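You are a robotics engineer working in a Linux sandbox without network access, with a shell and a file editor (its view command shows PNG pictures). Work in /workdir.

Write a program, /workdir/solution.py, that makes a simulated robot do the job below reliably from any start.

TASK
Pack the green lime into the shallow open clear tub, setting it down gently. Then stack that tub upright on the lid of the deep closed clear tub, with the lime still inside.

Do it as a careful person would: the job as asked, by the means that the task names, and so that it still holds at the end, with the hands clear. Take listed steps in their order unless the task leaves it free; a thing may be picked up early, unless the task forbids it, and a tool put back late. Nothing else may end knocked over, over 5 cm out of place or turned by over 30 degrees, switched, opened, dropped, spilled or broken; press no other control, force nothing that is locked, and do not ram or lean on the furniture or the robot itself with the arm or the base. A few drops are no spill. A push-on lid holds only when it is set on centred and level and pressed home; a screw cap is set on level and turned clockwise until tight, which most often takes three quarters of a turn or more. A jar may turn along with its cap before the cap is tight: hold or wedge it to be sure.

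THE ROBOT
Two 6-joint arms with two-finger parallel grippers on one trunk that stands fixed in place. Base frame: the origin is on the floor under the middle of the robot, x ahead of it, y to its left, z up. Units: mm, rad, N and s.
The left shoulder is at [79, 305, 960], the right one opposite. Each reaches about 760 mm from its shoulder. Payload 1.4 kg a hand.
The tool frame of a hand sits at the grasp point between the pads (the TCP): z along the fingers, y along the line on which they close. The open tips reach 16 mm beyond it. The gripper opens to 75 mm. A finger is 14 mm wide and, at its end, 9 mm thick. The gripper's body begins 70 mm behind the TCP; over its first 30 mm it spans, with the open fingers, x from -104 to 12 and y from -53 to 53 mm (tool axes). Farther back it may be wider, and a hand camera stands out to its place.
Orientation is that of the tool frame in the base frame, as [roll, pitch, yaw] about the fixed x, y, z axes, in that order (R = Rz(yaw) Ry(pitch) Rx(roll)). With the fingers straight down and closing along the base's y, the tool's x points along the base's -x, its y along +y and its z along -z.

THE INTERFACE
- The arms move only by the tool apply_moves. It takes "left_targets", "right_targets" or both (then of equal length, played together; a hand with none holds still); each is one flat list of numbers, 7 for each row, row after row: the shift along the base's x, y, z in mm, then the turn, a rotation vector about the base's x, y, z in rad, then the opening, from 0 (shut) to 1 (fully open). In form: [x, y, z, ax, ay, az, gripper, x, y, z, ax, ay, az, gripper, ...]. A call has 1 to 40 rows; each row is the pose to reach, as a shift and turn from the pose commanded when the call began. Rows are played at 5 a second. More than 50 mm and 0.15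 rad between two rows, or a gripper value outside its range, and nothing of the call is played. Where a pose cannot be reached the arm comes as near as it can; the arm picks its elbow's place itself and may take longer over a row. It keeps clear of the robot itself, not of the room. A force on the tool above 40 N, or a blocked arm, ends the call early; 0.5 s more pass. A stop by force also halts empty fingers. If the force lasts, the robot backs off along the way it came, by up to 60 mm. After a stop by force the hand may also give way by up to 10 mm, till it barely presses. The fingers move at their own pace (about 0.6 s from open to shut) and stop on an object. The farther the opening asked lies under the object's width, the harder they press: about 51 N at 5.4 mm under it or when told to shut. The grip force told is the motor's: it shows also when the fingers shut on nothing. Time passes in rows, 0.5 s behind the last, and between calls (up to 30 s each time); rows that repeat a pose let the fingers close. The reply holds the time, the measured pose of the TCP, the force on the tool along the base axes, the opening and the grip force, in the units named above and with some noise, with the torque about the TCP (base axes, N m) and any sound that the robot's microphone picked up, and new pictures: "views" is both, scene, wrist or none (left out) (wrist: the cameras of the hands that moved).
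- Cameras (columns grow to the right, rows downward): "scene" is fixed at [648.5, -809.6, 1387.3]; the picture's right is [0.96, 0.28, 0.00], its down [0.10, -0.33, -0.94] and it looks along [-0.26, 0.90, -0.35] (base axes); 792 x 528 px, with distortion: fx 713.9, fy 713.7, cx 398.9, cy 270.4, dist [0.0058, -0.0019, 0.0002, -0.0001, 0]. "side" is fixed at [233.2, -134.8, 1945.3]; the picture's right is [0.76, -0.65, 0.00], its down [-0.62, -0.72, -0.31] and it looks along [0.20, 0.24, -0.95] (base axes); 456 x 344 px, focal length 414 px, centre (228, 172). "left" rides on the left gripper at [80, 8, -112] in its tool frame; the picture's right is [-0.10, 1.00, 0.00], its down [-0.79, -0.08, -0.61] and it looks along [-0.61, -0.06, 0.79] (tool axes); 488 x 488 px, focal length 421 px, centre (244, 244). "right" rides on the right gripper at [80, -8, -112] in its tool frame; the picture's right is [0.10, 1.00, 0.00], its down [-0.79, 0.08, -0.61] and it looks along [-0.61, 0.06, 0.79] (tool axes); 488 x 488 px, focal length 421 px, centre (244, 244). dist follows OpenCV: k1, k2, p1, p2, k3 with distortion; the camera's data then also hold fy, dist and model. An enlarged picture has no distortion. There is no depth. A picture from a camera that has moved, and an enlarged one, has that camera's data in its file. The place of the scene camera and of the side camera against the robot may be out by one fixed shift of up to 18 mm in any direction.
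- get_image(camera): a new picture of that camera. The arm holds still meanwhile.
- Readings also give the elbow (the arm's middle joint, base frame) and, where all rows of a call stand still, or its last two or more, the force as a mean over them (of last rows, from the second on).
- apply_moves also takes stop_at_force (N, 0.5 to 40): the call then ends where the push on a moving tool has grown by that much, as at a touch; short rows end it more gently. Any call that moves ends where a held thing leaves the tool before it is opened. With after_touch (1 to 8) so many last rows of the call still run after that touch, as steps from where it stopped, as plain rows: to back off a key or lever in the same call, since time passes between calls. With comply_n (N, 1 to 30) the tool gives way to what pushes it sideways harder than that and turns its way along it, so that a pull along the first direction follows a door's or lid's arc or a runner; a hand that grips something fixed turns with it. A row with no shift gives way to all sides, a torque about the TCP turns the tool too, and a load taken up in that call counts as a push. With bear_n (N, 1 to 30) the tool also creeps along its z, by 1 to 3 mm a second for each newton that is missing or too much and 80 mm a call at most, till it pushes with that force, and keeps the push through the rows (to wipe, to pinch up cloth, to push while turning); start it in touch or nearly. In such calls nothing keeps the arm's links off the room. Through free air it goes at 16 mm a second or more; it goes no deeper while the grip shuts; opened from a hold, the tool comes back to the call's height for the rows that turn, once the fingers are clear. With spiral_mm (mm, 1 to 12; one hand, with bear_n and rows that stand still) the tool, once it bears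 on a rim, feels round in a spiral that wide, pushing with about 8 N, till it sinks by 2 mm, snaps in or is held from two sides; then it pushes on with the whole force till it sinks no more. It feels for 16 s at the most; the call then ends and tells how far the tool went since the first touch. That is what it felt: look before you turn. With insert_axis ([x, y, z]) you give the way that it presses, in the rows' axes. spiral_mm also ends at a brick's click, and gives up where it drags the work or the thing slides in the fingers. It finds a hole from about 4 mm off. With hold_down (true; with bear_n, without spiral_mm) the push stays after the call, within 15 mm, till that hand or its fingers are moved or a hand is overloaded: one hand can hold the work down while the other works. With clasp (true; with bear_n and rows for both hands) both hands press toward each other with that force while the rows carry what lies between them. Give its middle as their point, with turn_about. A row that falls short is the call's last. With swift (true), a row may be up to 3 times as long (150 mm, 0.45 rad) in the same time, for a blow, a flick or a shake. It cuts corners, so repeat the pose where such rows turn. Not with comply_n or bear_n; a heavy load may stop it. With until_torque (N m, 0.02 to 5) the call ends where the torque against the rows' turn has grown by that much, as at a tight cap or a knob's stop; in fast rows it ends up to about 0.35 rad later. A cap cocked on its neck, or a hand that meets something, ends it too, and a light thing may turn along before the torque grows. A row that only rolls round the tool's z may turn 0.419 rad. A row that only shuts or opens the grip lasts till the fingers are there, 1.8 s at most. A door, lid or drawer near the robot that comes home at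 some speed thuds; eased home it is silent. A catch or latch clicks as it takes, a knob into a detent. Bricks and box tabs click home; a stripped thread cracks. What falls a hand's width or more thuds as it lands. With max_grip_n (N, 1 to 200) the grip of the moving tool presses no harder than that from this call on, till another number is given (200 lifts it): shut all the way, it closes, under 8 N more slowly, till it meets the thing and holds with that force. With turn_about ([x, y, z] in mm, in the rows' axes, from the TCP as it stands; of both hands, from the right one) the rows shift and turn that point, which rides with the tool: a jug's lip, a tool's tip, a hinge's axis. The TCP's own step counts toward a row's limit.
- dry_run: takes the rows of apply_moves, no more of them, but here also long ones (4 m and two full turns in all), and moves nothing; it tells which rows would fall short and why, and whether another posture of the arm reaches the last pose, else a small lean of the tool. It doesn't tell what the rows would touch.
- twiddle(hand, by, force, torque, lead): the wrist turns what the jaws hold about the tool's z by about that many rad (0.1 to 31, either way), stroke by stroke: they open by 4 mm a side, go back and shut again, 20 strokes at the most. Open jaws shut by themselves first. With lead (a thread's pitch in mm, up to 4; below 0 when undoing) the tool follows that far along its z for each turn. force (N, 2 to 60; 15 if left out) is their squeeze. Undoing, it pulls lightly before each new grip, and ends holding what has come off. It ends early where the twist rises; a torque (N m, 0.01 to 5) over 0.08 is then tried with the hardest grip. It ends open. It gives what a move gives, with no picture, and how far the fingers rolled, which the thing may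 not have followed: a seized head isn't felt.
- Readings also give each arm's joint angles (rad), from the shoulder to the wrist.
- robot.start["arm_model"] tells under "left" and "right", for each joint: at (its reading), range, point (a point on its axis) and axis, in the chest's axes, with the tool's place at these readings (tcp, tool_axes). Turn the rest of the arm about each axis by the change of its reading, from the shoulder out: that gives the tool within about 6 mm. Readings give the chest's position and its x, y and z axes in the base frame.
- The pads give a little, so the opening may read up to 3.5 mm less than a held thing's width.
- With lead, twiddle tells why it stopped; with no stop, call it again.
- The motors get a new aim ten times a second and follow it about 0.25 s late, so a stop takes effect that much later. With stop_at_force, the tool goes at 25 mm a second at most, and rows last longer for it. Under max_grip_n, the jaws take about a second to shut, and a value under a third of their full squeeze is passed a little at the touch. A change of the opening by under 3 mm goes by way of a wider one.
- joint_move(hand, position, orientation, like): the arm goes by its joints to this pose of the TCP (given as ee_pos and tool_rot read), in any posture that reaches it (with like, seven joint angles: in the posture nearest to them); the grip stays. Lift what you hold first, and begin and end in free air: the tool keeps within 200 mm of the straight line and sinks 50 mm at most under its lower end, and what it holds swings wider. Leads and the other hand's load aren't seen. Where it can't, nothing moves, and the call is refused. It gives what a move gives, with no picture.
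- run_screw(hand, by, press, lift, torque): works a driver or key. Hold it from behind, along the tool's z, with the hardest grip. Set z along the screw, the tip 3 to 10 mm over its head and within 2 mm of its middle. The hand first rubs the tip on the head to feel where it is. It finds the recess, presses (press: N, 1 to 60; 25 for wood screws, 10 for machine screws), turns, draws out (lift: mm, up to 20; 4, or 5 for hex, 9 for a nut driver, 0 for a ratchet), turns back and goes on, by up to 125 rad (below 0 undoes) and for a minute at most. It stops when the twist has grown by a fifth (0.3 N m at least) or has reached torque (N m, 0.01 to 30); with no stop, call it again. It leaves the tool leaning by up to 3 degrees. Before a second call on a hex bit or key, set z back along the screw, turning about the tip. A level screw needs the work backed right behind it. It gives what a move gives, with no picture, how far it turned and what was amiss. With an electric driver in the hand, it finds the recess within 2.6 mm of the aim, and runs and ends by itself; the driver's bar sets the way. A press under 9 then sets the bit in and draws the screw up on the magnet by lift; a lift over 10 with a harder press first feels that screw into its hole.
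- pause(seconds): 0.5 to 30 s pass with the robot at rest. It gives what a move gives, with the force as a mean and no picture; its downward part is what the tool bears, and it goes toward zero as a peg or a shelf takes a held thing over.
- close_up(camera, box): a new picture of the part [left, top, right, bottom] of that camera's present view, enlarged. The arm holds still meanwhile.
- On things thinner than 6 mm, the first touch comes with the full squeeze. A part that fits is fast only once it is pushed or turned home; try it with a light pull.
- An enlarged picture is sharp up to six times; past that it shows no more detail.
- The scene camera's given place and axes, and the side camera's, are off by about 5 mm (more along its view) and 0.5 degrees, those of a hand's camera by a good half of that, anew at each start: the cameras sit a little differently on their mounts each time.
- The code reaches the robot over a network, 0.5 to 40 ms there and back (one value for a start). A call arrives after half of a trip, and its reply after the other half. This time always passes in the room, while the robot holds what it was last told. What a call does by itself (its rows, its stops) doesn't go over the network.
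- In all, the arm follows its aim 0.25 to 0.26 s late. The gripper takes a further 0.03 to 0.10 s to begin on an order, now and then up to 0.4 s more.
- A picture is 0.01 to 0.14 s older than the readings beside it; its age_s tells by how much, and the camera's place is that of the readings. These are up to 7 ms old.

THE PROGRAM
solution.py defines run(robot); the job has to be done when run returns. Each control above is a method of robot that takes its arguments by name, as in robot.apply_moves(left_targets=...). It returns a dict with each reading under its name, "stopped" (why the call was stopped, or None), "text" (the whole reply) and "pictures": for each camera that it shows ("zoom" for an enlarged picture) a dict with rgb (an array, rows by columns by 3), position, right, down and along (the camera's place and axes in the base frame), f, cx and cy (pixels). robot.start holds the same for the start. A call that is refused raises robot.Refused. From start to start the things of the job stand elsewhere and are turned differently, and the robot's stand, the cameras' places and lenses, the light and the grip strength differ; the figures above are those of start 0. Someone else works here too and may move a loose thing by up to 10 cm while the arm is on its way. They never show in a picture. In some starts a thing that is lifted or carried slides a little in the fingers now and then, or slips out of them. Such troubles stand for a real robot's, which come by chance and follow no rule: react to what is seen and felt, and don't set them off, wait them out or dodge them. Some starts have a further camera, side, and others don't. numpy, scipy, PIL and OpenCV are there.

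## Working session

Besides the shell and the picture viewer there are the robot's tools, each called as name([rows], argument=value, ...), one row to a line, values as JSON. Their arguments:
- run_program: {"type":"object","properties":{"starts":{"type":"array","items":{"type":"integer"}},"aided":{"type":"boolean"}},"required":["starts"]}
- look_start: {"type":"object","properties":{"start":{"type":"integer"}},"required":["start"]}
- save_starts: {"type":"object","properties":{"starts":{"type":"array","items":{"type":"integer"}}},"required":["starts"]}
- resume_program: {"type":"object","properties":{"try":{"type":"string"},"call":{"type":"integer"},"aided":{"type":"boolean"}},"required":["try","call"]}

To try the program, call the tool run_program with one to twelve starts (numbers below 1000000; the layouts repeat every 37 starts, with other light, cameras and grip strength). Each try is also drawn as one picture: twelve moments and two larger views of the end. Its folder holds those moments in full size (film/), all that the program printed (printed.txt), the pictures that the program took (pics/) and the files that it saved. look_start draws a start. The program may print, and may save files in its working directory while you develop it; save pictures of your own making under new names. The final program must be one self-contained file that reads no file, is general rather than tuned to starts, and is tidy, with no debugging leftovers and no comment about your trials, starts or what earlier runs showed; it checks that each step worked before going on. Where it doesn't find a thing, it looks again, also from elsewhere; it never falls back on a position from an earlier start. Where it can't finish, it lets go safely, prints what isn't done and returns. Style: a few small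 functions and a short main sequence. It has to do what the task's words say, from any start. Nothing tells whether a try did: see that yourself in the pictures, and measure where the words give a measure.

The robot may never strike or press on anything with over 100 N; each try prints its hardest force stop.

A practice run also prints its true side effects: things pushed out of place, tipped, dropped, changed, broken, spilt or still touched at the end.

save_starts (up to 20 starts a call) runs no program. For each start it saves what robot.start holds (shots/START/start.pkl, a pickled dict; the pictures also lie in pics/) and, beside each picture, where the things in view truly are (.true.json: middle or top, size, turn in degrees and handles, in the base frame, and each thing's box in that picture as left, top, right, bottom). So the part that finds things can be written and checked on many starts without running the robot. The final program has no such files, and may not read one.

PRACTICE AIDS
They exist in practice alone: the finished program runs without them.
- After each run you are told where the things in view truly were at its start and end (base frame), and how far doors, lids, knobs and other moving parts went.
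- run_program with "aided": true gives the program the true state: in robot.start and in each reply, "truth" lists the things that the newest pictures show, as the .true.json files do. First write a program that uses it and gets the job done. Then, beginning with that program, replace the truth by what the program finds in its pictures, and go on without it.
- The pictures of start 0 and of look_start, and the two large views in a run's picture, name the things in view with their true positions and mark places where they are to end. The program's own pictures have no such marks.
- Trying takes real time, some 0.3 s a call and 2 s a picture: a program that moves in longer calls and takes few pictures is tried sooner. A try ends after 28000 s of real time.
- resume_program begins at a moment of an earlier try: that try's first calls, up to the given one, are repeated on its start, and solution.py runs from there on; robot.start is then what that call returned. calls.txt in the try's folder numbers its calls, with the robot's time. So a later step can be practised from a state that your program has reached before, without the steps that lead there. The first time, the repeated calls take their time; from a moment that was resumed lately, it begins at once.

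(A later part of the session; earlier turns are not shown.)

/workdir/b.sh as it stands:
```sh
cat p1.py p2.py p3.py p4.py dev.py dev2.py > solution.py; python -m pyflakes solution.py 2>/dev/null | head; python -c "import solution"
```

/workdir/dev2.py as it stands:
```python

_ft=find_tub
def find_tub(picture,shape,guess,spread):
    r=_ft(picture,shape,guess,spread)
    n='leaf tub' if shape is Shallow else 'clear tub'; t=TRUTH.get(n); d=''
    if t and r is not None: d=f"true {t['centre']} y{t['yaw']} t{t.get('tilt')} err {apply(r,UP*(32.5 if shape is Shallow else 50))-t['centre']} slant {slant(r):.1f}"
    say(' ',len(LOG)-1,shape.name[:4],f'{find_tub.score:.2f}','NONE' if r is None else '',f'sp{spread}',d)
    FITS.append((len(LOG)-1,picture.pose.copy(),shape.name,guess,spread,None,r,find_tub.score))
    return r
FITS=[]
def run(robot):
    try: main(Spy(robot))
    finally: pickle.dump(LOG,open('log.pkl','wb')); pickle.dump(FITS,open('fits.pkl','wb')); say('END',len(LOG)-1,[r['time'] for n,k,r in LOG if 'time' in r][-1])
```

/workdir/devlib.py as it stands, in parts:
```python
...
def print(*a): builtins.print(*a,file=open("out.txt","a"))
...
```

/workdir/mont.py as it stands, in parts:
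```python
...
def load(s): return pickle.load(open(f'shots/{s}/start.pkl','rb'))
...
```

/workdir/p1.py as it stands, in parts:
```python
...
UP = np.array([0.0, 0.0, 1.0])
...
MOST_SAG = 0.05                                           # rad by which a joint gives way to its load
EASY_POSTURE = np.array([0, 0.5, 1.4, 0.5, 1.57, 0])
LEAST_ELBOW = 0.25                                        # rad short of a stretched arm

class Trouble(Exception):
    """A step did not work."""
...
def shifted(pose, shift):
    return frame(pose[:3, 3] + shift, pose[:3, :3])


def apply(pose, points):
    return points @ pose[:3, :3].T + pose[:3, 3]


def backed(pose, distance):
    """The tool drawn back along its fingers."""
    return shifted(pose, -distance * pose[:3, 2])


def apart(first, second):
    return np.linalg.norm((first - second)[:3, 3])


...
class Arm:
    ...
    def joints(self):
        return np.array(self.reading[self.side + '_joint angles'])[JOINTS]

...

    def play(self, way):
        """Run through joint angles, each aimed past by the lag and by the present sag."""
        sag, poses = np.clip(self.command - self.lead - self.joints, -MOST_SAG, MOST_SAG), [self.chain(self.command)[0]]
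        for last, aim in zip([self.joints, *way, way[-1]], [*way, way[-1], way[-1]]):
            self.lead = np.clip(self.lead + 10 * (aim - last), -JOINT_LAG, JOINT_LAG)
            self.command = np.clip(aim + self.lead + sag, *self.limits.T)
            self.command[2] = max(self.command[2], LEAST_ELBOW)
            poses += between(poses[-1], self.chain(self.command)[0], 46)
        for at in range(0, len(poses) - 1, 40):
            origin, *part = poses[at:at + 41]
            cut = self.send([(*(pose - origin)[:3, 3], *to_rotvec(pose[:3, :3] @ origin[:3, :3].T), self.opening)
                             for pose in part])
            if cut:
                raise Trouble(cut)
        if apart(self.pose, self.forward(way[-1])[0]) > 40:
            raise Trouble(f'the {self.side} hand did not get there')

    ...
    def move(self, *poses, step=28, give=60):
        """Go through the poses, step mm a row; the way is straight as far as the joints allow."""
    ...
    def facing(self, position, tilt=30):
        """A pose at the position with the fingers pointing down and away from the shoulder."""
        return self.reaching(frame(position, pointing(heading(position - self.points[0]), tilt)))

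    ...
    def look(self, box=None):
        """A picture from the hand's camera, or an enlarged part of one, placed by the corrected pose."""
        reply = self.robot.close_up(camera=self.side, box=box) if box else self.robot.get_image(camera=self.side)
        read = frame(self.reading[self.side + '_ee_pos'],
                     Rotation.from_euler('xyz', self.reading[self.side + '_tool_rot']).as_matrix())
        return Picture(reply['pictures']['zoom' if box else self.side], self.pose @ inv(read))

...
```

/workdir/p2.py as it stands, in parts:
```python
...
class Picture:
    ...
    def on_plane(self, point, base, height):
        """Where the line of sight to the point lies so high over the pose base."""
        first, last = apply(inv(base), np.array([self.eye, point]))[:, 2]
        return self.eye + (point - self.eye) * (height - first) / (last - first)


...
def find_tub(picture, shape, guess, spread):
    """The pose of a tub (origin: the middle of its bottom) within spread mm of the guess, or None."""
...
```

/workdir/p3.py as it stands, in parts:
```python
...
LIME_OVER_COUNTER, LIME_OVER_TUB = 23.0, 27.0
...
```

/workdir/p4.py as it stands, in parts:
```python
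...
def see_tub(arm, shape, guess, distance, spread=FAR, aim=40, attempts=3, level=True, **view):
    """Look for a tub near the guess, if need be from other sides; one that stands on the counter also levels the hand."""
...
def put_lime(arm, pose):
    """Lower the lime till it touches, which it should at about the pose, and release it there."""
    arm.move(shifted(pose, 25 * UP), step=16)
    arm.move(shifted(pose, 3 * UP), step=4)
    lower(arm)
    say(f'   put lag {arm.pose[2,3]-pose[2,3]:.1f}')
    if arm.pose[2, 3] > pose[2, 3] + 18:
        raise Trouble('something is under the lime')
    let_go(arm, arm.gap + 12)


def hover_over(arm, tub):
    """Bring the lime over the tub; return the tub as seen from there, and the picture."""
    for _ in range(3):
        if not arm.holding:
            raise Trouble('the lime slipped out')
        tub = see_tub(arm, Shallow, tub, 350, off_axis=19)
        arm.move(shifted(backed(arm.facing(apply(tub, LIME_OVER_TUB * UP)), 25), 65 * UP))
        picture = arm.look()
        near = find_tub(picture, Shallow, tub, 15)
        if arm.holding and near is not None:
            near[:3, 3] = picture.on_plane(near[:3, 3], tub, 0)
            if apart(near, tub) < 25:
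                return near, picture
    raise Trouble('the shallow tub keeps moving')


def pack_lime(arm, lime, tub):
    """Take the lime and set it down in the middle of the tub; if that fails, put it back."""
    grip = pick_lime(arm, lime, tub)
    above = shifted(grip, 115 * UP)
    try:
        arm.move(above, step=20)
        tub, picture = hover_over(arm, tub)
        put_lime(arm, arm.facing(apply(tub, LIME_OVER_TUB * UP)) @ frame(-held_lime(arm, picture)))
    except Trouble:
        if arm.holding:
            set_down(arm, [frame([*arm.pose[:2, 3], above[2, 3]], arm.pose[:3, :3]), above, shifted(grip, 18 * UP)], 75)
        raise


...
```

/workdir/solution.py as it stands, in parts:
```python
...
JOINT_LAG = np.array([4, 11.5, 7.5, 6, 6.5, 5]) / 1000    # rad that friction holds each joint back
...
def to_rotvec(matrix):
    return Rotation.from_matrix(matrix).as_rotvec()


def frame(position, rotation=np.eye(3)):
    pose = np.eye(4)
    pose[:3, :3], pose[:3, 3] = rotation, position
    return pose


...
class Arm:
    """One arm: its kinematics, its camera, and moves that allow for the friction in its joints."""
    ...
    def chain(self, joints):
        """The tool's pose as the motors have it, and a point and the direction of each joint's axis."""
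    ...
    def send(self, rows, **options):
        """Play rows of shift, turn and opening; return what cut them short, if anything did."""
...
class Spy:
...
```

View /workdir/my/a.png

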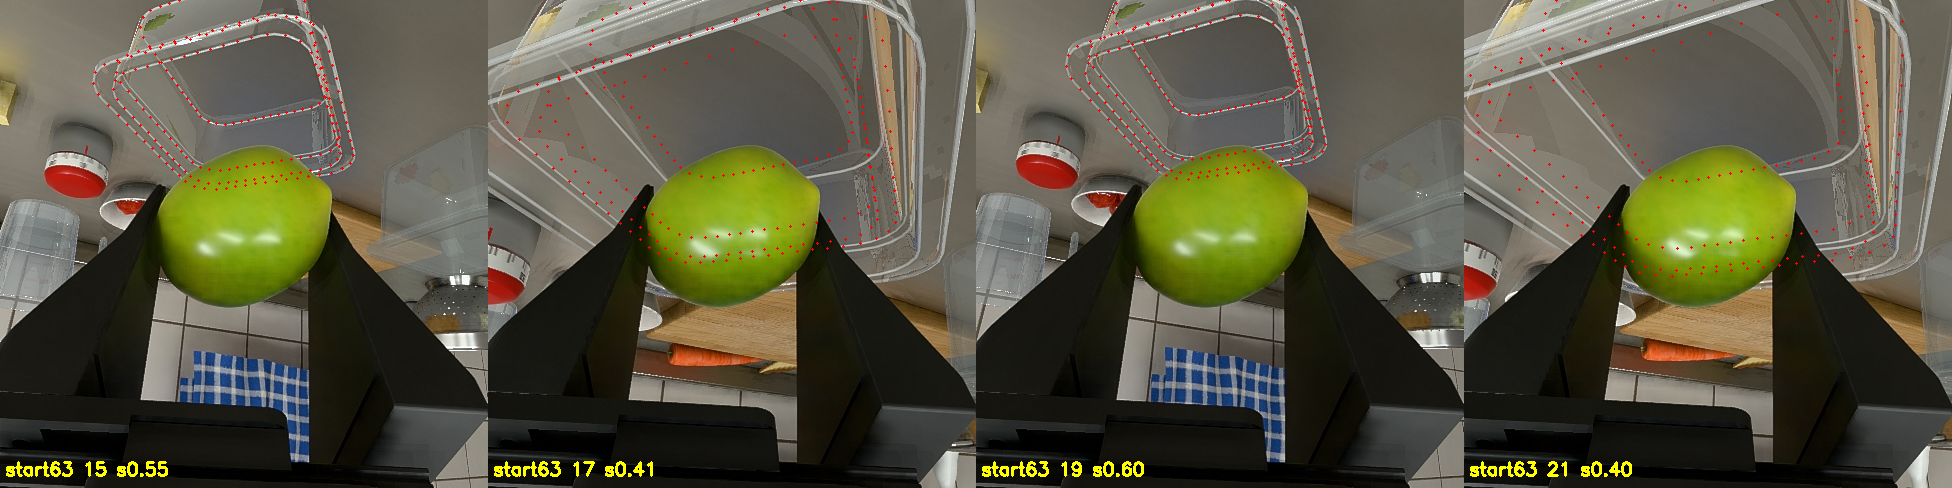

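```bash
cd /workdir && python - <<'E'
s=open('p4.py').read()
a=s.index('def hover_over'); b=s.index('def pack_lime')
s=s[:a]+'''def hover_over(arm, tub):
    """Bring the lime over the tub till two views agree on where that is; return the tub and the last picture."""
    for attempt in range(3):
        before, tub = tub, see_tub(arm, Shallow, tub, 350, off_axis=19)
        arm.move(shifted(backed(arm.facing(apply(tub, LIME_OVER_TUB * UP)), 25), 65 * UP), step=20)
        if not arm.holding:
            raise Trouble('the lime slipped out')
        picture = arm.look()
        near = find_tub(picture, Shallow, tub, 15)
        if near is not None:
            near[:3, 3] = picture.on_plane(near[:3, 3], tub, 0)
            if apart(near, tub) < 25:
                return near, picture
        if attempt > 0 and apart(before, tub) < 20:
            return tub, picture
    raise Trouble('the shallow tub keeps moving')


'''+s[b:]
s=s.replace("arm.move(shifted(pose, 25 * UP), step=16)","arm.move(shifted(pose, 30 * UP), step=10)")
open('p4.py','w').write(s)
E
sh b.sh; cat > pl2.py <<'E'
# true-minus-read offset of a held lime against joint motion
import pickle,sys,numpy as np
np.set_printoptions(suppress=True,linewidth=200,precision=2)
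from scipy.spatial.transform import Rotation
L=pickle.load(open(f'runs/{sys.argv[1]}/log.pkl','rb')); last=None; J=[0,1,3,4,5,6]
for i,(n,k,r) in enumerate(L[:int(sys.argv[2])]):
    if 'right_targets' in k:
        j=np.array(r['right_joint angles'])[J]
        if 38<r['right_finger_gap']<62 and r['right_grasp_force']>5 and last is not None:
            l=[t['centre'] for t in r['truth'] if t['name']=='lime'][0]
            print(i,'dj',j-last,'true-read',(np.array(l)-r['right_ee_pos']).round(),'F',r['right_contact_force'])
        last=j
E
python pl2.py 028_start63 62
```

```text
12 dj [ 0.    0.   -0.01 -0.01  0.    0.  ] true-read [-3. -0. -6.] F [-4.1, -0.1, -0.3]
13 dj [-0.01  0.11 -0.62  0.44 -0.02 -0.01] true-read [-11.   2. -22.] F [-5.2, -0.5, -1.4]
14 dj [ 0.38 -0.66  0.7   0.02  0.02  0.  ] true-read [ 0. -4. -7.] F [5.6, 1.7, 4.3]
16 dj [ 0.01  0.62 -0.61 -0.01  0.01  0.01] true-read [-12. -10. -40.] F [-8.1, -4.1, -3.0]
18 dj [-0.01 -0.55  0.49  0.1  -0.01 -0.02] true-read [ 2. -2.  7.] F [4.4, 3.0, 5.5]
20 dj [ 0.    0.67 -0.63 -0.    0.01  0.01] true-read [ -8.  -7. -10.] F [0.7, 0.6, -1.3]
22 dj [-0.01 -0.75  0.79 -0.1  -0.01 -0.01] true-read [-2. -2. -6.] F [4.6, 2.4, 2.7]
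24 dj [ 0.01  0.64 -0.67 -0.01  0.02  0.01] true-read [-13. -10. -41.] F [-8.4, -4.6, -3.2]
26 dj [ 0.    0.   -0.04  0.03  0.    0.  ] true-read [ -7.  -8. -13.] F [1.0, 0.3, -1.3]
27 dj [-0.36 -0.12  0.23 -0.21 -0.02  0.  ] true-read [-3.  2. -8.] F [-5.4, 0.6, -3.0]
28 dj [-0.    0.05  0.28 -0.18  0.02  0.01] true-read [-3.  2. -6.] F [-6.7, 0.4, -1.4]
29 dj [ 0.    0.    0.01 -0.02  0.    0.  ] true-read [-4.  2. -7.] F [5.4, 1.0, 1.2]
42 dj [ 0.    0.01  0.   -0.01  0.    0.  ] true-read [ 1. -0. -4.] F [0.9, -1.2, 0.7]
43 dj [-0.01  0.15 -0.7   0.49  0.01  0.  ] true-read [-6.  2. -8.] F [0.9, -0.2, -0.8]
44 dj [ 0.37 -0.68  0.73 -0.05 -0.01 -0.01] true-read [ 3. -2. -5.] F [6.6, 2.3, 4.5]
46 dj [ 0.01  0.65 -0.65  0.03  0.    0.  ] true-read [-10.  -9. -39.] F [-6.6, -2.6, -3.1]
48 dj [-0.   -0.61  0.61  0.04 -0.    0.  ] true-read [ 7.  1. 16.] F [6.1, 2.6, 5.3]
50 dj [ 0.    0.63 -0.53 -0.06  0.01  0.  ] true-read [ -8.  -8. -27.] F [-8.4, -4.7, -5.0]
52 dj [-0.01 -0.62  0.55  0.06 -0.01 -0.01] true-read [ 8.  2. 14.] F [4.6, 1.8, 4.3]
54 dj [ 0.    0.65 -0.65 -0.01  0.    0.01] true-read [-14.  -9. -38.] F [-5.2, -3.3, -2.3]
56 dj [-0.   -0.12  0.2  -0.11 -0.    0.  ] true-read [4. 0. 5.] F [10.9, 5.2, 3.2]
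57 dj [-0.36 -0.01  0.   -0.08 -0.   -0.01] true-read [-0.  2. -6.] F [5.5, 0.6, 2.6]
58 dj [ 0.01  0.06  0.24 -0.16  0.01  0.01] true-read [ 1.  0. -2.] F [-8.5, -0.3, -2.8]
59 dj [ 0.   -0.01  0.04 -0.04  0.    0.  ] true-read [ 1. -0. -4.] F [8.0, 0.7, 3.6]
```

```bash
cd /workdir && head -22 runs/028_start63/calls.txt | cut -c1-100; cp solution.py my/dev_build.py; cat >> solution.py <<'E'

def run(robot):
    r=Spy(robot); arm=Arm(r,'right')
    def rep(tag):
        d=arm.reading; l=[t['centre'] for t in d['truth'] if t['name']=='lime'][0]
        print(tag,d['time'],d['right_ee_pos'],'true-read',(np.array(l)-d['right_ee_pos']).round(),'F',d['right_contact_force'],d['right_joint angles'])
    arm.opening=0; rep('start')
    arm.reading=r.pause(seconds=3); rep('pause')
    lead=JOINT_LAG*np.array([0,1,-1,0,0,0])
    for k in range(5):
        a,b=arm.chain(arm.joints)[0],arm.chain(arm.joints-lead/2)[0]
        arm.send([(*(b-a)[:3,3],*to_rotvec(b[:3,:3]@a[:3,:3].T),0)]*2); rep(k)
E
```

```text
1 3.4 s apply_moves
2 6.7 s apply_moves
3 10.5 s apply_moves
4 10.5 s get_image
5 15.7 s apply_moves
6 15.7 s get_image
7 18.3 s apply_moves
8 18.3 s get_image
9 20.1 s apply_moves
10 20.1 s get_image
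11 22.5 s apply_moves
12 25.8 s apply_moves
13 28.0 s apply_moves
14 30.9 s apply_moves
15 30.9 s get_image
16 34.5 s apply_moves
17 34.5 s get_image
18 37.1 s apply_moves
19 37.1 s get_image
20 40.9 s apply_moves
21 40.9 s get_image
22 44.1 s apply_moves
```

resume_program(try="028_start63", call=16, aided=true)

```text
start 63: the program ran to its end; ended at 43 s after 6 calls; force stops 0; side effects: lime is still touched; picture: runs/029_start63/film.png
truly, at the start (base frame, mm): lime middle [615.0, -239.0, 923.0], turned -52.0 degrees; leaf tub middle [554.0, -48.0, 932.0], turned -127.0 degrees; tub lid middle [540.0, 230.0, 1006.0], turned -90.0 degrees; clear tub middle [540.0, 230.0, 950.0], turned -90.0 degrees; chicory leaf middle [503.0, 570.0, 907.0], turned -88.0 degrees; baking drawer middle [577.0, 522.0, 731.0], slid to 0.0 (shut 0.0, open 380.0); chicory leaf middle [583.0, 570.0, 906.0], turned -88.0 degrees; hard cheese middle [716.0, -252.0, 918.0], turned -75.0 degrees; cloth drawer middle [577.0, -12.0, 731.0], slid to 0.0 (shut 0.0, open 380.0)
truly, at the end (base frame, mm): lime middle [529.0, -61.0, 1006.0], turned -31.0 degrees; leaf tub middle [554.0, -48.0, 932.0], turned -127.0 degrees; tub lid middle [540.0, 230.0, 1006.0], turned -90.0 degrees; dial middle [750.0, -130.0, 948.0], turned to 0.0 degrees (shut 0.0, open 355.0); kitchen timer middle [750.0, -130.0, 917.0], turned -90.0 degrees; cloth drawer middle [577.0, -12.0, 731.0], slid to 0.0 (shut 0.0, open 380.0); hard cheese middle [716.0, -252.0, 918.0], turned -75.0 degrees; clear tub middle [540.0, 230.0, 950.0], turned -90.0 degrees; stewed tomato middle [823.0, -7.0, 915.0], turned -63.0 degrees; stewed tomato middle [846.0, -45.0, 916.0], turned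 0.0 degrees; tomato dish middle [845.0, -20.0, 916.0], turned -90.0 degrees; stewed tomato middle [867.0, -7.0, 917.0], turned 148.0 degrees; wooden board middle [810.0, 240.0, 911.0], turned -90.0 degrees
truly, parts that move: baking drawer slides from 0 (shut) to 380 (open) mm: 0 at the start, 0 to 0 on the way, 0 at the end; cloth drawer slides from 0 (shut) to 380 (open) mm: 0 at the start, 0 to 0 on the way, 0 at the end; dial turns from 0 (shut) to 355 (open) degrees: 0 at the start, 0 to 0 on the way, 0 at the end
start 34.5 [541.7, -50.6, 1030.5] true-read [-13. -10. -40.] F [-1.8, -1.0, -1.1] [0.468, 0.899, 0.0, 0.375, 1.269, 1.546, 0.031]
pause 38.0 [539.2, -51.3, 1019.9] true-read [ -6.  -8. -11.] F [-5.7, -3.0, -2.5] [0.469, 0.915, 0.0, 0.379, 1.283, 1.548, 0.031]
0 38.9 [538.5, -51.9, 1018.8] true-read [ -8.  -8. -12.] F [-2.0, -0.6, -0.9] [0.469, 0.93, 0.0, 0.347, 1.306, 1.548, 0.03]
1 39.8 [536.6, -52.8, 1019.3] true-read [ -9.  -8. -12.] F [2.0, 0.5, 0.5] [0.469, 0.962, 0.0, 0.281, 1.349, 1.548, 0.031]
2 40.7 [538.9, -52.1, 1020.8] true-read [-10.  -9. -21.] F [2.6, 1.0, 0.5] [0.468, 0.935, 0.0, 0.332, 1.312, 1.548, 0.031]
3 41.6 [537.8, -52.6, 1019.2] true-read [ -9.  -8. -12.] F [1.5, 1.0, -0.4] [0.468, 0.955, 0.0, 0.297, 1.337, 1.548, 0.031]
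4 42.6 [537.5, -53.1, 1018.1] true-read [ -8.  -8. -12.] F [2.4, 1.3, -1.2] [0.468, 0.962, 0.0, 0.284, 1.346, 1.546, 0.03]
```

```bash
cd /workdir && cp my/dev_build.py solution.py; cat >> solution.py <<'E'

def run(robot):
    r=Spy(robot); arm=Arm(r,'right')
    def rep(tag):
        d=arm.reading; l=[t['centre'] for t in d['truth'] if t['name']=='lime'][0]
        print(tag,d['time'],'z',d['right_ee_pos'][2],'true',l[2],'Fx',d['right_contact_force'][0],np.array(d['right_joint angles'])[[1,3,4]].tolist())
    arm.opening=0; rep('start')
    P=arm.pose
    for k in range(5): arm.reading=r.pause(seconds=0.5); rep('pause')
    for pose,step in ((frame([421,-113,1117],P[:3,:3]),28),(P,28),(frame([421,-113,1117],P[:3,:3]),14),(P,14)):
        arm.move(pose,step=step); rep(f'move{step}')
        for k in range(3): arm.reading=r.pause(seconds=0.5); rep('pause')
E
```

```text
(no output)
```

resume_program(try="028_start63", call=16, aided=true)

```text
start 63: the program ran to its end; ended at 63 s after 21 calls; force stops 0; side effects: lime is still touched; picture: runs/030_start63/film.png
truly, at the start (base frame, mm): lime middle [615.0, -239.0, 923.0], turned -52.0 degrees; leaf tub middle [554.0, -48.0, 932.0], turned -127.0 degrees; tub lid middle [540.0, 230.0, 1006.0], turned -90.0 degrees; clear tub middle [540.0, 230.0, 950.0], turned -90.0 degrees; chicory leaf middle [503.0, 570.0, 907.0], turned -88.0 degrees; baking drawer middle [577.0, 522.0, 731.0], slid to 0.0 (shut 0.0, open 380.0); chicory leaf middle [583.0, 570.0, 906.0], turned -88.0 degrees; hard cheese middle [716.0, -252.0, 918.0], turned -75.0 degrees; cloth drawer middle [577.0, -12.0, 731.0], slid to 0.0 (shut 0.0, open 380.0)
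truly, at the end (base frame, mm): lime middle [535.0, -58.0, 1024.0], turned -31.0 degrees; leaf tub middle [554.0, -48.0, 932.0], turned -127.0 degrees; tub lid middle [540.0, 230.0, 1006.0], turned -90.0 degrees; dial middle [750.0, -130.0, 948.0], turned to 0.0 degrees (shut 0.0, open 355.0); kitchen timer middle [750.0, -130.0, 917.0], turned -90.0 degrees; hard cheese middle [716.0, -252.0, 918.0], turned -75.0 degrees; clear tub middle [540.0, 230.0, 950.0], turned -90.0 degrees; stewed tomato middle [823.0, -7.0, 915.0], turned -63.0 degrees; stewed tomato middle [846.0, -45.0, 916.0], turned 0.0 degrees; tomato dish middle [845.0, -20.0, 916.0], turned -90.0 degrees; stewed tomato middle [867.0, -7.0, 917.0], turned 148.0 degrees; chicory leaf middle [503.0, 570.0, 907.0], turned -88.0 degrees; wooden board middle [810.0, 240.0, 911.0], turned -90.0 degrees; chicory leaf middle [583.0, 570.0, 906.0], turned -88.0 degrees
truly, parts that move: baking drawer slides from 0 (shut) to 380 (open) mm: 0 at the start, 0 to 0 on the way, 0 at the end; cloth drawer slides from 0 (shut) to 380 (open) mm: 0 at the start, 0 to 0 on the way, 0 at the end; dial turns from 0 (shut) to 355 (open) degrees: 0 at the start, 0 to 0 on the way, 0 at the end
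start 34.5 z 1030.5 true 990.0 Fx -1.8 [0.899, 0.375, 1.269]
pause 35.5 z 1017.4 true 999.0 Fx -6.0 [0.915, 0.387, 1.283]
pause 36.5 z 1019.8 true 1009.0 Fx -6.0 [0.915, 0.379, 1.283]
pause 37.5 z 1019.9 true 1009.0 Fx -4.9 [0.915, 0.379, 1.283]
pause 38.5 z 1019.9 true 1009.0 Fx -4.8 [0.915, 0.379, 1.283]
pause 39.5 z 1019.9 true 1009.0 Fx -6.4 [0.915, 0.377, 1.283]
move28 41.6 z 1112.3 true 1134.0 Fx 4.6 [0.257, 1.045, 1.271]
pause 42.6 z 1110.6 true 1105.0 Fx 4.1 [0.257, 1.052, 1.267]
pause 43.6 z 1110.4 true 1105.0 Fx 4.4 [0.257, 1.052, 1.267]
pause 44.7 z 1110.4 true 1105.0 Fx 4.0 [0.257, 1.054, 1.267]
move28 46.8 z 1031.4 true 1010.0 Fx -4.2 [0.935, 0.305, 1.283]
pause 47.8 z 1033.9 true 1022.0 Fx -3.7 [0.935, 0.298, 1.285]
pause 48.8 z 1033.9 true 1022.0 Fx -2.5 [0.935, 0.297, 1.285]
pause 49.8 z 1033.9 true 1022.0 Fx -3.1 [0.935, 0.297, 1.285]
move14 53.1 z 1105.4 true 1099.0 Fx 3.8 [0.227, 1.124, 1.203]
pause 54.1 z 1105.4 true 1099.0 Fx 3.6 [0.227, 1.124, 1.203]
pause 55.1 z 1105.3 true 1099.0 Fx 3.5 [0.225, 1.124, 1.203]
pause 56.2 z 1105.3 true 1099.0 Fx 4.3 [0.225, 1.124, 1.203]
move14 59.5 z 1033.2 true 996.0 Fx -6.4 [0.902, 0.356, 1.276]
pause 60.5 z 1036.0 true 1024.0 Fx -5.2 [0.902, 0.347, 1.279]
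pause 61.5 z 1036.3 true 1024.0 Fx -4.8 [0.902, 0.346, 1.279]
pause 62.5 z 1036.3 true 1024.0 Fx -5.0 [0.904, 0.346, 1.281]
```

```bash
cd /workdir && python - <<'E'
s=open('p1.py').read()
a=s.index('    def play(self, way):'); b=s.index('            self.lead = np.clip')
s=s[:a]+'''    def play(self, way):
        """Ease through joint angles, each aimed past by the lag and by the present sag, and come to rest."""
        sag, poses = np.clip(self.command - self.lead - self.joints, -MOST_SAG, MOST_SAG), [self.chain(self.command)[0]]
        padded = np.array([self.joints] * EASE_ROWS + way + way[-1:] * (EASE_ROWS + REST_ROWS))
        way = [padded[at:at + EASE_ROWS].mean(0) for at in range(len(padded) - EASE_ROWS)]
        for last, aim in zip(way, way[1:]):
'''+s[b:]
s=s.replace('''LEAST_ELBOW = 0.25''','''EASE_ROWS, REST_ROWS = 5, 2                               # rows to speed up or slow down; to let the swing die out
LEAST_ELBOW = 0.25''')
open('p1.py','w').write(s)
E
sh b.sh; cat >> solution.py <<'E'

def run(robot):
    global EASE_ROWS
    r=Spy(robot); arm=Arm(r,'right')
    def rep():
        d=arm.reading; l=[t['centre'] for t in d['truth'] if t['name']=='lime'][0]
        return round(l[2]-d['right_ee_pos'][2])
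    arm.opening=0
    arm.reading=r.pause(seconds=2)
    P=arm.pose
    for EASE_ROWS in (1,3,5,7):
        o=''
        for pose in (frame([421,-113,1117],P[:3,:3]),P)*3:
            arm.move(pose); a=rep(); arm.reading=r.pause(seconds=0.5); b=rep(); arm.reading=r.pause(seconds=0.5); o+=f'({a} {b} {rep()} e{arm.joints[2]:.2f}) '
        print(EASE_ROWS,o)
E
```

```text
(no output)
```

resume_program(try="028_start63", call=16, aided=true)

```text
start 63: the program ran to its end; ended at 156 s after 73 calls; force stops 0; side effects: lime is still touched; picture: runs/031_start63/film.png
truly, at the start (base frame, mm): lime middle [615.0, -239.0, 923.0], turned -52.0 degrees; leaf tub middle [554.0, -48.0, 932.0], turned -127.0 degrees; tub lid middle [540.0, 230.0, 1006.0], turned -90.0 degrees; clear tub middle [540.0, 230.0, 950.0], turned -90.0 degrees; chicory leaf middle [503.0, 570.0, 907.0], turned -88.0 degrees; baking drawer middle [577.0, 522.0, 731.0], slid to 0.0 (shut 0.0, open 380.0); chicory leaf middle [583.0, 570.0, 906.0], turned -88.0 degrees; hard cheese middle [716.0, -252.0, 918.0], turned -75.0 degrees; cloth drawer middle [577.0, -12.0, 731.0], slid to 0.0 (shut 0.0, open 380.0)
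truly, at the end (base frame, mm): lime middle [533.0, -57.0, 1008.0], turned -31.0 degrees; leaf tub middle [554.0, -48.0, 932.0], turned -127.0 degrees; tub lid middle [540.0, 230.0, 1006.0], turned -90.0 degrees; dial middle [750.0, -130.0, 948.0], turned to 0.0 degrees (shut 0.0, open 355.0); kitchen timer middle [750.0, -130.0, 917.0], turned -90.0 degrees; hard cheese middle [716.0, -252.0, 918.0], turned -75.0 degrees; clear tub middle [540.0, 230.0, 950.0], turned -90.0 degrees; stewed tomato middle [823.0, -7.0, 915.0], turned -63.0 degrees; stewed tomato middle [846.0, -45.0, 916.0], turned 0.0 degrees; tomato dish middle [845.0, -20.0, 916.0], turned -90.0 degrees; stewed tomato middle [867.0, -7.0, 917.0], turned 148.0 degrees; chicory leaf middle [503.0, 570.0, 907.0], turned -88.0 degrees; wooden board middle [810.0, 240.0, 911.0], turned -90.0 degrees; chicory leaf middle [583.0, 570.0, 906.0], turned -88.0 degrees
truly, parts that move: baking drawer slides from 0 (shut) to 380 (open) mm: 0 at the start, 0 to 0 on the way, 0 at the end; cloth drawer slides from 0 (shut) to 380 (open) mm: 0 at the start, 0 to 0 on the way, 0 at the end; dial turns from 0 (shut) to 355 (open) degrees: 0 at the start, 0 to 0 on the way, 0 at the end
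1 (20 -5 -5 e0.97) (-43 -18 -12 e0.33) (5 -5 -5 e1.01) (-30 -11 -11 e0.30) (11 -5 -5 e1.03) (-15 -11 -11 e0.30) 
3 (-6 -6 -6 e1.04) (-41 -12 -11 e0.37) (15 -5 -5 e0.96) (-34 -11 -11 e0.35) (-5 -6 -6 e0.99) (-33 -10 -10 e0.40) 
5 (2 -6 -6 e0.96) (-15 -12 -12 e0.30) (-6 -6 -6 e1.03) (-22 -11 -11 e0.32) (-6 -6 -5 e1.02) (-30 -11 -11 e0.33) 
7 (-6 -5 -6 e0.99) (-28 -11 -11 e0.35) (-6 -5 -5 e0.99) (-27 -12 -11 e0.34) (-5 -6 -6 e0.99) (-22 -12 -12 e0.36)
```

```bash
cd /workdir && sed -i 's/^EASE_ROWS, REST_ROWS = 5, 2 /EASE_ROWS, REST_ROWS = 4, 7 /' p1.py && sh b.sh && grep -n "REST_ROWS" solution.py
```

```text
17:EASE_ROWS, REST_ROWS = 4, 7                               # rows to speed up or slow down; to let the swing die out
177:        padded = np.array([self.joints] * EASE_ROWS + way + way[-1:] * (EASE_ROWS + REST_ROWS))
```

run_program(starts=[63,65,31,39,71,72,74,75,76,77], aided=true)

```text
start 63: the program ran to its end; ended at 325 s after 96 calls; force stops 0; side effects: none; picture: runs/032_start63/film.png
truly, at the start (base frame, mm): lime middle [615.0, -239.0, 923.0], turned -52.0 degrees; leaf tub middle [554.0, -48.0, 932.0], turned -127.0 degrees; tub lid middle [540.0, 230.0, 1006.0], turned -90.0 degrees; clear tub middle [540.0, 230.0, 950.0], turned -90.0 degrees; chicory leaf middle [503.0, 570.0, 907.0], turned -88.0 degrees; baking drawer middle [577.0, 522.0, 731.0], slid to 0.0 (shut 0.0, open 380.0); chicory leaf middle [583.0, 570.0, 906.0], turned -88.0 degrees; hard cheese middle [716.0, -252.0, 918.0], turned -75.0 degrees; cloth drawer middle [577.0, -12.0, 731.0], slid to 0.0 (shut 0.0, open 380.0)
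truly, at the end (base frame, mm): lime middle [543.0, 232.0, 1042.0], turned 5.0 degrees; leaf tub middle [540.0, 225.0, 1047.0], turned -90.0 degrees; tub lid middle [540.0, 230.0, 1006.0], turned -90.0 degrees; clear tub middle [540.0, 230.0, 950.0], turned -90.0 degrees; chicory leaf middle [503.0, 570.0, 907.0], turned -88.0 degrees; chicory leaf middle [583.0, 570.0, 906.0], turned -88.0 degrees
truly, parts that move: baking drawer slides from 0 (shut) to 380 (open) mm: 0 at the start, 0 to 0 on the way, 0 at the end; cloth drawer slides from 0 (shut) to 380 (open) mm: 0 at the start, 0 to 0 on the way, 0 at the end; dial turns from 0 (shut) to 355 (open) degrees: 0 at the start, 0 to 0 on the way, 0 at the end
Done: the lime lies in the shallow tub, and that stands on the lid of the deep one.

start 65: the program ran to its end; ended at 333 s after 100 calls; force stops 0; side effects: none; picture: runs/032_start65/film.png
truly, at the start (base frame, mm): lime middle [470.0, -137.0, 923.0], turned -96.0 degrees; leaf tub middle [465.0, 92.0, 932.0], turned 83.0 degrees; tub lid middle [490.0, 330.0, 1006.0], turned -90.0 degrees; clear tub middle [490.0, 330.0, 950.0], turned -90.0 degrees; sponge middle [665.0, -420.0, 916.0]; hard cheese middle [666.0, -152.0, 918.0], turned -75.0 degrees; low dariole mould middle [624.0, -668.0, 922.0], turned -90.0 degrees
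truly, at the end (base frame, mm): lime middle [485.0, 326.0, 1042.0], turned -64.0 degrees; leaf tub middle [491.0, 325.0, 1047.0], turned 91.0 degrees; tub lid middle [490.0, 330.0, 1006.0], turned -90.0 degrees; clear tub middle [490.0, 330.0, 950.0], turned -90.0 degrees; sponge middle [665.0, -420.0, 916.0]; chicory leaf middle [453.0, 670.0, 907.0], turned -88.0 degrees
truly, parts that move: dial turns from 0 (shut) to 355 (open) degrees: 0 at the start, 0 to 0 on the way, 0 at the end; cloth drawer slides from 0 (shut) to 380 (open) mm: 0 at the start, 0 to 0 on the way, 0 at the end
Trouble: a pose is out of reach.
Done: the lime lies in the shallow tub, and that stands on the lid of the deep one.

start 31: the program ran to its end; ended at 354 s after 101 calls; force stops 0; side effects: none; picture: runs/032_start31/film.png
truly, at the start (base frame, mm): lime middle [554.0, -366.0, 923.0], turned -21.0 degrees; leaf tub middle [598.0, 9.0, 932.0], turned -124.0 degrees; tub lid middle [590.0, 230.0, 1006.0], turned -90.0 degrees; clear tub middle [590.0, 230.0, 950.0], turned -90.0 degrees; chicory leaf middle [553.0, 570.0, 907.0], turned -88.0 degrees; baking drawer middle [627.0, 522.0, 731.0], slid to 0.0 (shut 0.0, open 380.0); chicory leaf middle [633.0, 570.0, 906.0], turned -88.0 degrees; sponge middle [765.0, -520.0, 916.0]
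truly, at the end (base frame, mm): lime middle [596.0, 229.0, 1042.0], turned 52.0 degrees; leaf tub middle [591.0, 227.0, 1047.0], turned -90.0 degrees; tub lid middle [590.0, 234.0, 1006.0], turned -90.0 degrees; clear tub middle [590.0, 232.0, 950.0], turned -90.0 degrees; chicory leaf middle [553.0, 570.0, 907.0], turned -88.0 degrees
truly, parts that move: baking drawer slides from 0 (shut) to 380 (open) mm: 0 at the start, 0 to 0 on the way, 0 at the end; dial turns from 0 (shut) to 355 (open) degrees: 0 at the start, 0 to 0 on the way, 0 at the end; cloth drawer slides from 0 (shut) to 380 (open) mm: 0 at the start, 0 to 0 on the way, 0 at the end
Done: the lime lies in the shallow tub, and that stands on the lid of the deep one.

start 39: the program ran to its end; ended at 234 s after 70 calls; force stops 0; side effects: none; picture: runs/032_start39/film.png
truly, at the start (base frame, mm): lime middle [654.0, -348.0, 923.0], turned -159.0 degrees; leaf tub middle [561.0, -111.0, 932.0], turned -104.0 degrees; tub lid middle [590.0, 280.0, 1006.0], turned -90.0 degrees; clear tub middle [590.0, 280.0, 950.0], turned -90.0 degrees; chicory leaf middle [553.0, 620.0, 907.0], turned -88.0 degrees; cloth drawer middle [627.0, 38.0, 731.0], slid to 0.0 (shut 0.0, open 380.0); baking drawer middle [627.0, 572.0, 731.0], slid to 0.0 (shut 0.0, open 380.0)
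truly, at the end (base frame, mm): lime middle [593.0, 277.0, 1042.0], turned -124.0 degrees; leaf tub middle [592.0, 275.0, 1047.0], turned -90.0 degrees; tub lid middle [590.0, 280.0, 1006.0], turned -90.0 degrees; clear tub middle [590.0, 280.0, 950.0], turned -90.0 degrees; chicory leaf middle [553.0, 620.0, 907.0], turned -88.0 degrees
truly, parts that move: cloth drawer slides from 0 (shut) to 380 (open) mm: 0 at the start, 0 to 0 on the way, 0 at the end; baking drawer slides from 0 (shut) to 380 (open) mm: 0 at the start, 0 to 0 on the way, 0 at the end; dial turns from 0 (shut) to 355 (open) degrees: 0 at the start, 0 to 0 on the way, 0 at the end
Done: the lime lies in the shallow tub, and that stands on the lid of the deep one.

start 71: the program ran to its end; ended at 290 s after 84 calls; force stops 1, the hardest at 40 N; side effects: none; picture: runs/032_start71/film.png
truly, at the start (base frame, mm): lime middle [683.0, -258.0, 923.0], turned -160.0 degrees; leaf tub middle [472.0, 31.0, 932.0], turned 82.0 degrees; tub lid middle [540.0, 330.0, 1006.0], turned -90.0 degrees; clear tub middle [540.0, 330.0, 950.0], turned -90.0 degrees; cloth drawer middle [577.0, 88.0, 731.0], slid to 0.0 (shut 0.0, open 380.0); sponge middle [715.0, -420.0, 916.0]; hard cheese middle [716.0, -152.0, 918.0], turned -75.0 degrees; baking drawer middle [577.0, 622.0, 731.0], slid to 0.0 (shut 0.0, open 380.0)
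truly, at the end (base frame, mm): lime middle [540.0, 332.0, 1042.0], turned -119.0 degrees; leaf tub middle [539.0, 323.0, 1047.0], turned 90.0 degrees; tub lid middle [540.0, 330.0, 1006.0], turned -90.0 degrees; clear tub middle [540.0, 330.0, 950.0], turned -90.0 degrees
truly, parts that move: cloth drawer slides from 0 (shut) to 380 (open) mm: 0 at the start, 0 to 0 on the way, 0 at the end; baking drawer slides from 0 (shut) to 380 (open) mm: 0 at the start, 0 to 0 on the way, 0 at the end; dial turns from 0 (shut) to 355 (open) degrees: 0 at the start, 0 to 0 on the way, 0 at the end
Trouble: the lime slipped out.
Done: the lime lies in the shallow tub, and that stands on the lid of the deep one.

start 72: the program ran to its end; ended at 335 s after 98 calls; force stops 0; side effects: none; picture: runs/032_start72/film.png
truly, at the start (base frame, mm): lime middle [530.0, -287.0, 923.0], turned -135.0 degrees; leaf tub middle [503.0, -108.0, 932.0], turned -170.0 degrees; tub lid middle [540.0, 330.0, 1006.0], turned -90.0 degrees; clear tub middle [540.0, 330.0, 950.0], turned -90.0 degrees; cloth drawer middle [577.0, 88.0, 731.0], slid to 0.0 (shut 0.0, open 380.0); sponge middle [715.0, -420.0, 916.0]; hard cheese middle [716.0, -152.0, 918.0], turned -75.0 degrees; baking drawer middle [577.0, 622.0, 731.0], slid to 0.0 (shut 0.0, open 380.0)
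truly, at the end (base frame, mm): lime middle [545.0, 324.0, 1042.0], turned -117.0 degrees; leaf tub middle [541.0, 327.0, 1047.0], turned -180.0 degrees; tub lid middle [540.0, 330.0, 1006.0], turned -90.0 degrees; clear tub middle [540.0, 330.0, 950.0], turned -90.0 degrees
truly, parts that move: cloth drawer slides from 0 (shut) to 380 (open) mm: 0 at the start, 0 to 0 on the way, 0 at the end; baking drawer slides from 0 (shut) to 380 (open) mm: 0 at the start, 0 to 0 on the way, 0 at the end; dial turns from 0 (shut) to 355 (open) degrees: 0 at the start, 0 to 0 on the way, 0 at the end
Trouble: the tub slid in the fingers.
Done: the lime lies in the shallow tub, and that stands on the lid of the deep one.

start 74: the program ran to its end; ended at 238 s after 72 calls; force stops 0; side effects: none; picture: runs/032_start74/film.png
truly, at the start (base frame, mm): lime middle [526.0, -174.0, 923.0], turned -54.0 degrees; leaf tub middle [557.0, -4.0, 932.0], turned 80.0 degrees; tub lid middle [490.0, 280.0, 1006.0], turned -90.0 degrees; clear tub middle [490.0, 280.0, 950.0], turned -90.0 degrees; chicory leaf middle [453.0, 620.0, 907.0], turned -88.0 degrees; baking drawer middle [527.0, 572.0, 731.0], slid to 0.0 (shut 0.0, open 380.0); chicory leaf middle [533.0, 620.0, 906.0], turned -88.0 degrees; hard cheese middle [666.0, -202.0, 918.0], turned -75.0 degrees; cloth drawer middle [527.0, 38.0, 731.0], slid to 0.0 (shut 0.0, open 380.0); chicory leaf middle [493.0, 761.0, 906.0], turned -88.0 degrees; tin drawer middle [527.0, 572.0, 559.0], slid to 0.0 (shut 0.0, open 380.0)
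truly, at the end (base frame, mm): lime middle [495.0, 276.0, 1042.0], turned -29.0 degrees; leaf tub middle [492.0, 273.0, 1047.0], turned 91.0 degrees; tub lid middle [490.0, 280.0, 1006.0], turned -90.0 degrees; clear tub middle [490.0, 280.0, 950.0], turned -90.0 degrees; chicory leaf middle [453.0, 620.0, 907.0], turned -88.0 degrees; chicory leaf middle [533.0, 620.0, 906.0], turned -88.0 degrees; hard cheese middle [666.0, -202.0, 918.0], turned -75.0 degrees; sponge middle [665.0, -470.0, 916.0]
truly, parts that move: baking drawer slides from 0 (shut) to 380 (open) mm: 0 at the start, 0 to 0 on the way, 0 at the end; cloth drawer slides from 0 (shut) to 380 (open) mm: 0 at the start, 0 to 0 on the way, 0 at the end; tin drawer slides from 0 (shut) to 380 (open) mm: 0 at the start, 0 to 0 on the way, 0 at the end; dial turns from 0 (shut) to 355 (open) degrees: 0 at the start, 0 to 0 on the way, 0 at the end
Done: the lime lies in the shallow tub, and that stands on the lid of the deep one.

start 75: the program ran to its end; ended at 230 s after 68 calls; force stops 0; side effects: none; picture: runs/032_start75/film.png
truly, at the start (base frame, mm): lime middle [593.0, -360.0, 923.0], turned -12.0 degrees; leaf tub middle [517.0, -55.0, 932.0], turned -157.0 degrees; tub lid middle [540.0, 280.0, 1006.0], turned -90.0 degrees; clear tub middle [540.0, 280.0, 950.0], turned -90.0 degrees; chicory leaf middle [503.0, 620.0, 907.0], turned -88.0 degrees; cloth drawer middle [577.0, 38.0, 731.0], slid to 0.0 (shut 0.0, open 380.0); baking drawer middle [577.0, 572.0, 731.0], slid to 0.0 (shut 0.0, open 380.0); hard cheese middle [716.0, -202.0, 918.0], turned -75.0 degrees; chicory leaf middle [583.0, 620.0, 906.0], turned -88.0 degrees; sponge middle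 [715.0, -470.0, 916.0]
truly, at the end (base frame, mm): lime middle [547.0, 280.0, 1043.0], turned -6.0 degrees; leaf tub middle [540.0, 272.0, 1048.0], turned 180.0 degrees; tub lid middle [540.0, 280.0, 1006.0], turned -90.0 degrees; clear tub middle [540.0, 280.0, 950.0], turned -90.0 degrees; chicory leaf middle [503.0, 620.0, 907.0], turned -88.0 degrees
truly, parts that move: cloth drawer slides from 0 (shut) to 380 (open) mm: 0 at the start, 0 to 0 on the way, 0 at the end; baking drawer slides from 0 (shut) to 380 (open) mm: 0 at the start, 0 to 0 on the way, 0 at the end; dial turns from 0 (shut) to 355 (open) degrees: 0 at the start, 0 to 0 on the way, 0 at the end
Done: the lime lies in the shallow tub, and that stands on the lid of the deep one.

start 76: the program ran to its end; ended at 236 s after 70 calls; force stops 0; side effects: none; picture: runs/032_start76/film.png
truly, at the start (base frame, mm): lime middle [654.0, -348.0, 923.0], turned -159.0 degrees; leaf tub middle [561.0, -111.0, 932.0], turned -104.0 degrees; tub lid middle [590.0, 280.0, 1006.0], turned -90.0 degrees; clear tub middle [590.0, 280.0, 950.0], turned -90.0 degrees; chicory leaf middle [553.0, 620.0, 907.0], turned -88.0 degrees; cloth drawer middle [627.0, 38.0, 731.0], slid to 0.0 (shut 0.0, open 380.0); baking drawer middle [627.0, 572.0, 731.0], slid to 0.0 (shut 0.0, open 380.0)
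truly, at the end (base frame, mm): lime middle [589.0, 276.0, 1042.0], turned -125.0 degrees; leaf tub middle [590.0, 273.0, 1047.0], turned -90.0 degrees; tub lid middle [590.0, 280.0, 1006.0], turned -90.0 degrees; clear tub middle [590.0, 280.0, 950.0], turned -90.0 degrees
truly, parts that move: cloth drawer slides from 0 (shut) to 380 (open) mm: 0 at the start, 0 to 0 on the way, 0 at the end; baking drawer slides from 0 (shut) to 380 (open) mm: 0 at the start, 0 to 0 on the way, 0 at the end; dial turns from 0 (shut) to 355 (open) degrees: 0 at the start, 0 to 0 on the way, 0 at the end
Done: the lime lies in the shallow tub, and that stands on the lid of the deep one.

start 77: the program ran to its end; ended at 241 s after 71 calls; force stops 0; side effects: none; picture: runs/032_start77/film.png
truly, at the start (base frame, mm): lime middle [580.0, -266.0, 923.0], turned 150.0 degrees; leaf tub middle [540.0, -37.0, 932.0], turned 118.0 degrees; tub lid middle [540.0, 330.0, 1006.0], turned -90.0 degrees; clear tub middle [540.0, 330.0, 950.0], turned -90.0 degrees; cloth drawer middle [577.0, 88.0, 731.0], slid to 0.0 (shut 0.0, open 380.0); sponge middle [715.0, -420.0, 916.0]; chicory leaf middle [503.0, 670.0, 907.0], turned -88.0 degrees; hard cheese middle [716.0, -152.0, 918.0], turned -75.0 degrees; baking drawer middle [577.0, 622.0, 731.0], slid to 0.0 (shut 0.0, open 380.0)
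truly, at the end (base frame, mm): lime middle [542.0, 325.0, 1042.0], turned 165.0 degrees; leaf tub middle [542.0, 325.0, 1047.0], turned 90.0 degrees; tub lid middle [540.0, 330.0, 1006.0], turned -90.0 degrees; clear tub middle [540.0, 330.0, 950.0], turned -90.0 degrees
truly, parts that move: cloth drawer slides from 0 (shut) to 380 (open) mm: 0 at the start, 0 to 0 on the way, 0 at the end; baking drawer slides from 0 (shut) to 380 (open) mm: 0 at the start, 0 to 0 on the way, 0 at the end; dial turns from 0 (shut) to 355 (open) degrees: 0 at the start, 0 to 0 on the way, 0 at the end
Done: the lime lies in the shallow tub, and that stands on the lid of the deep one.
```

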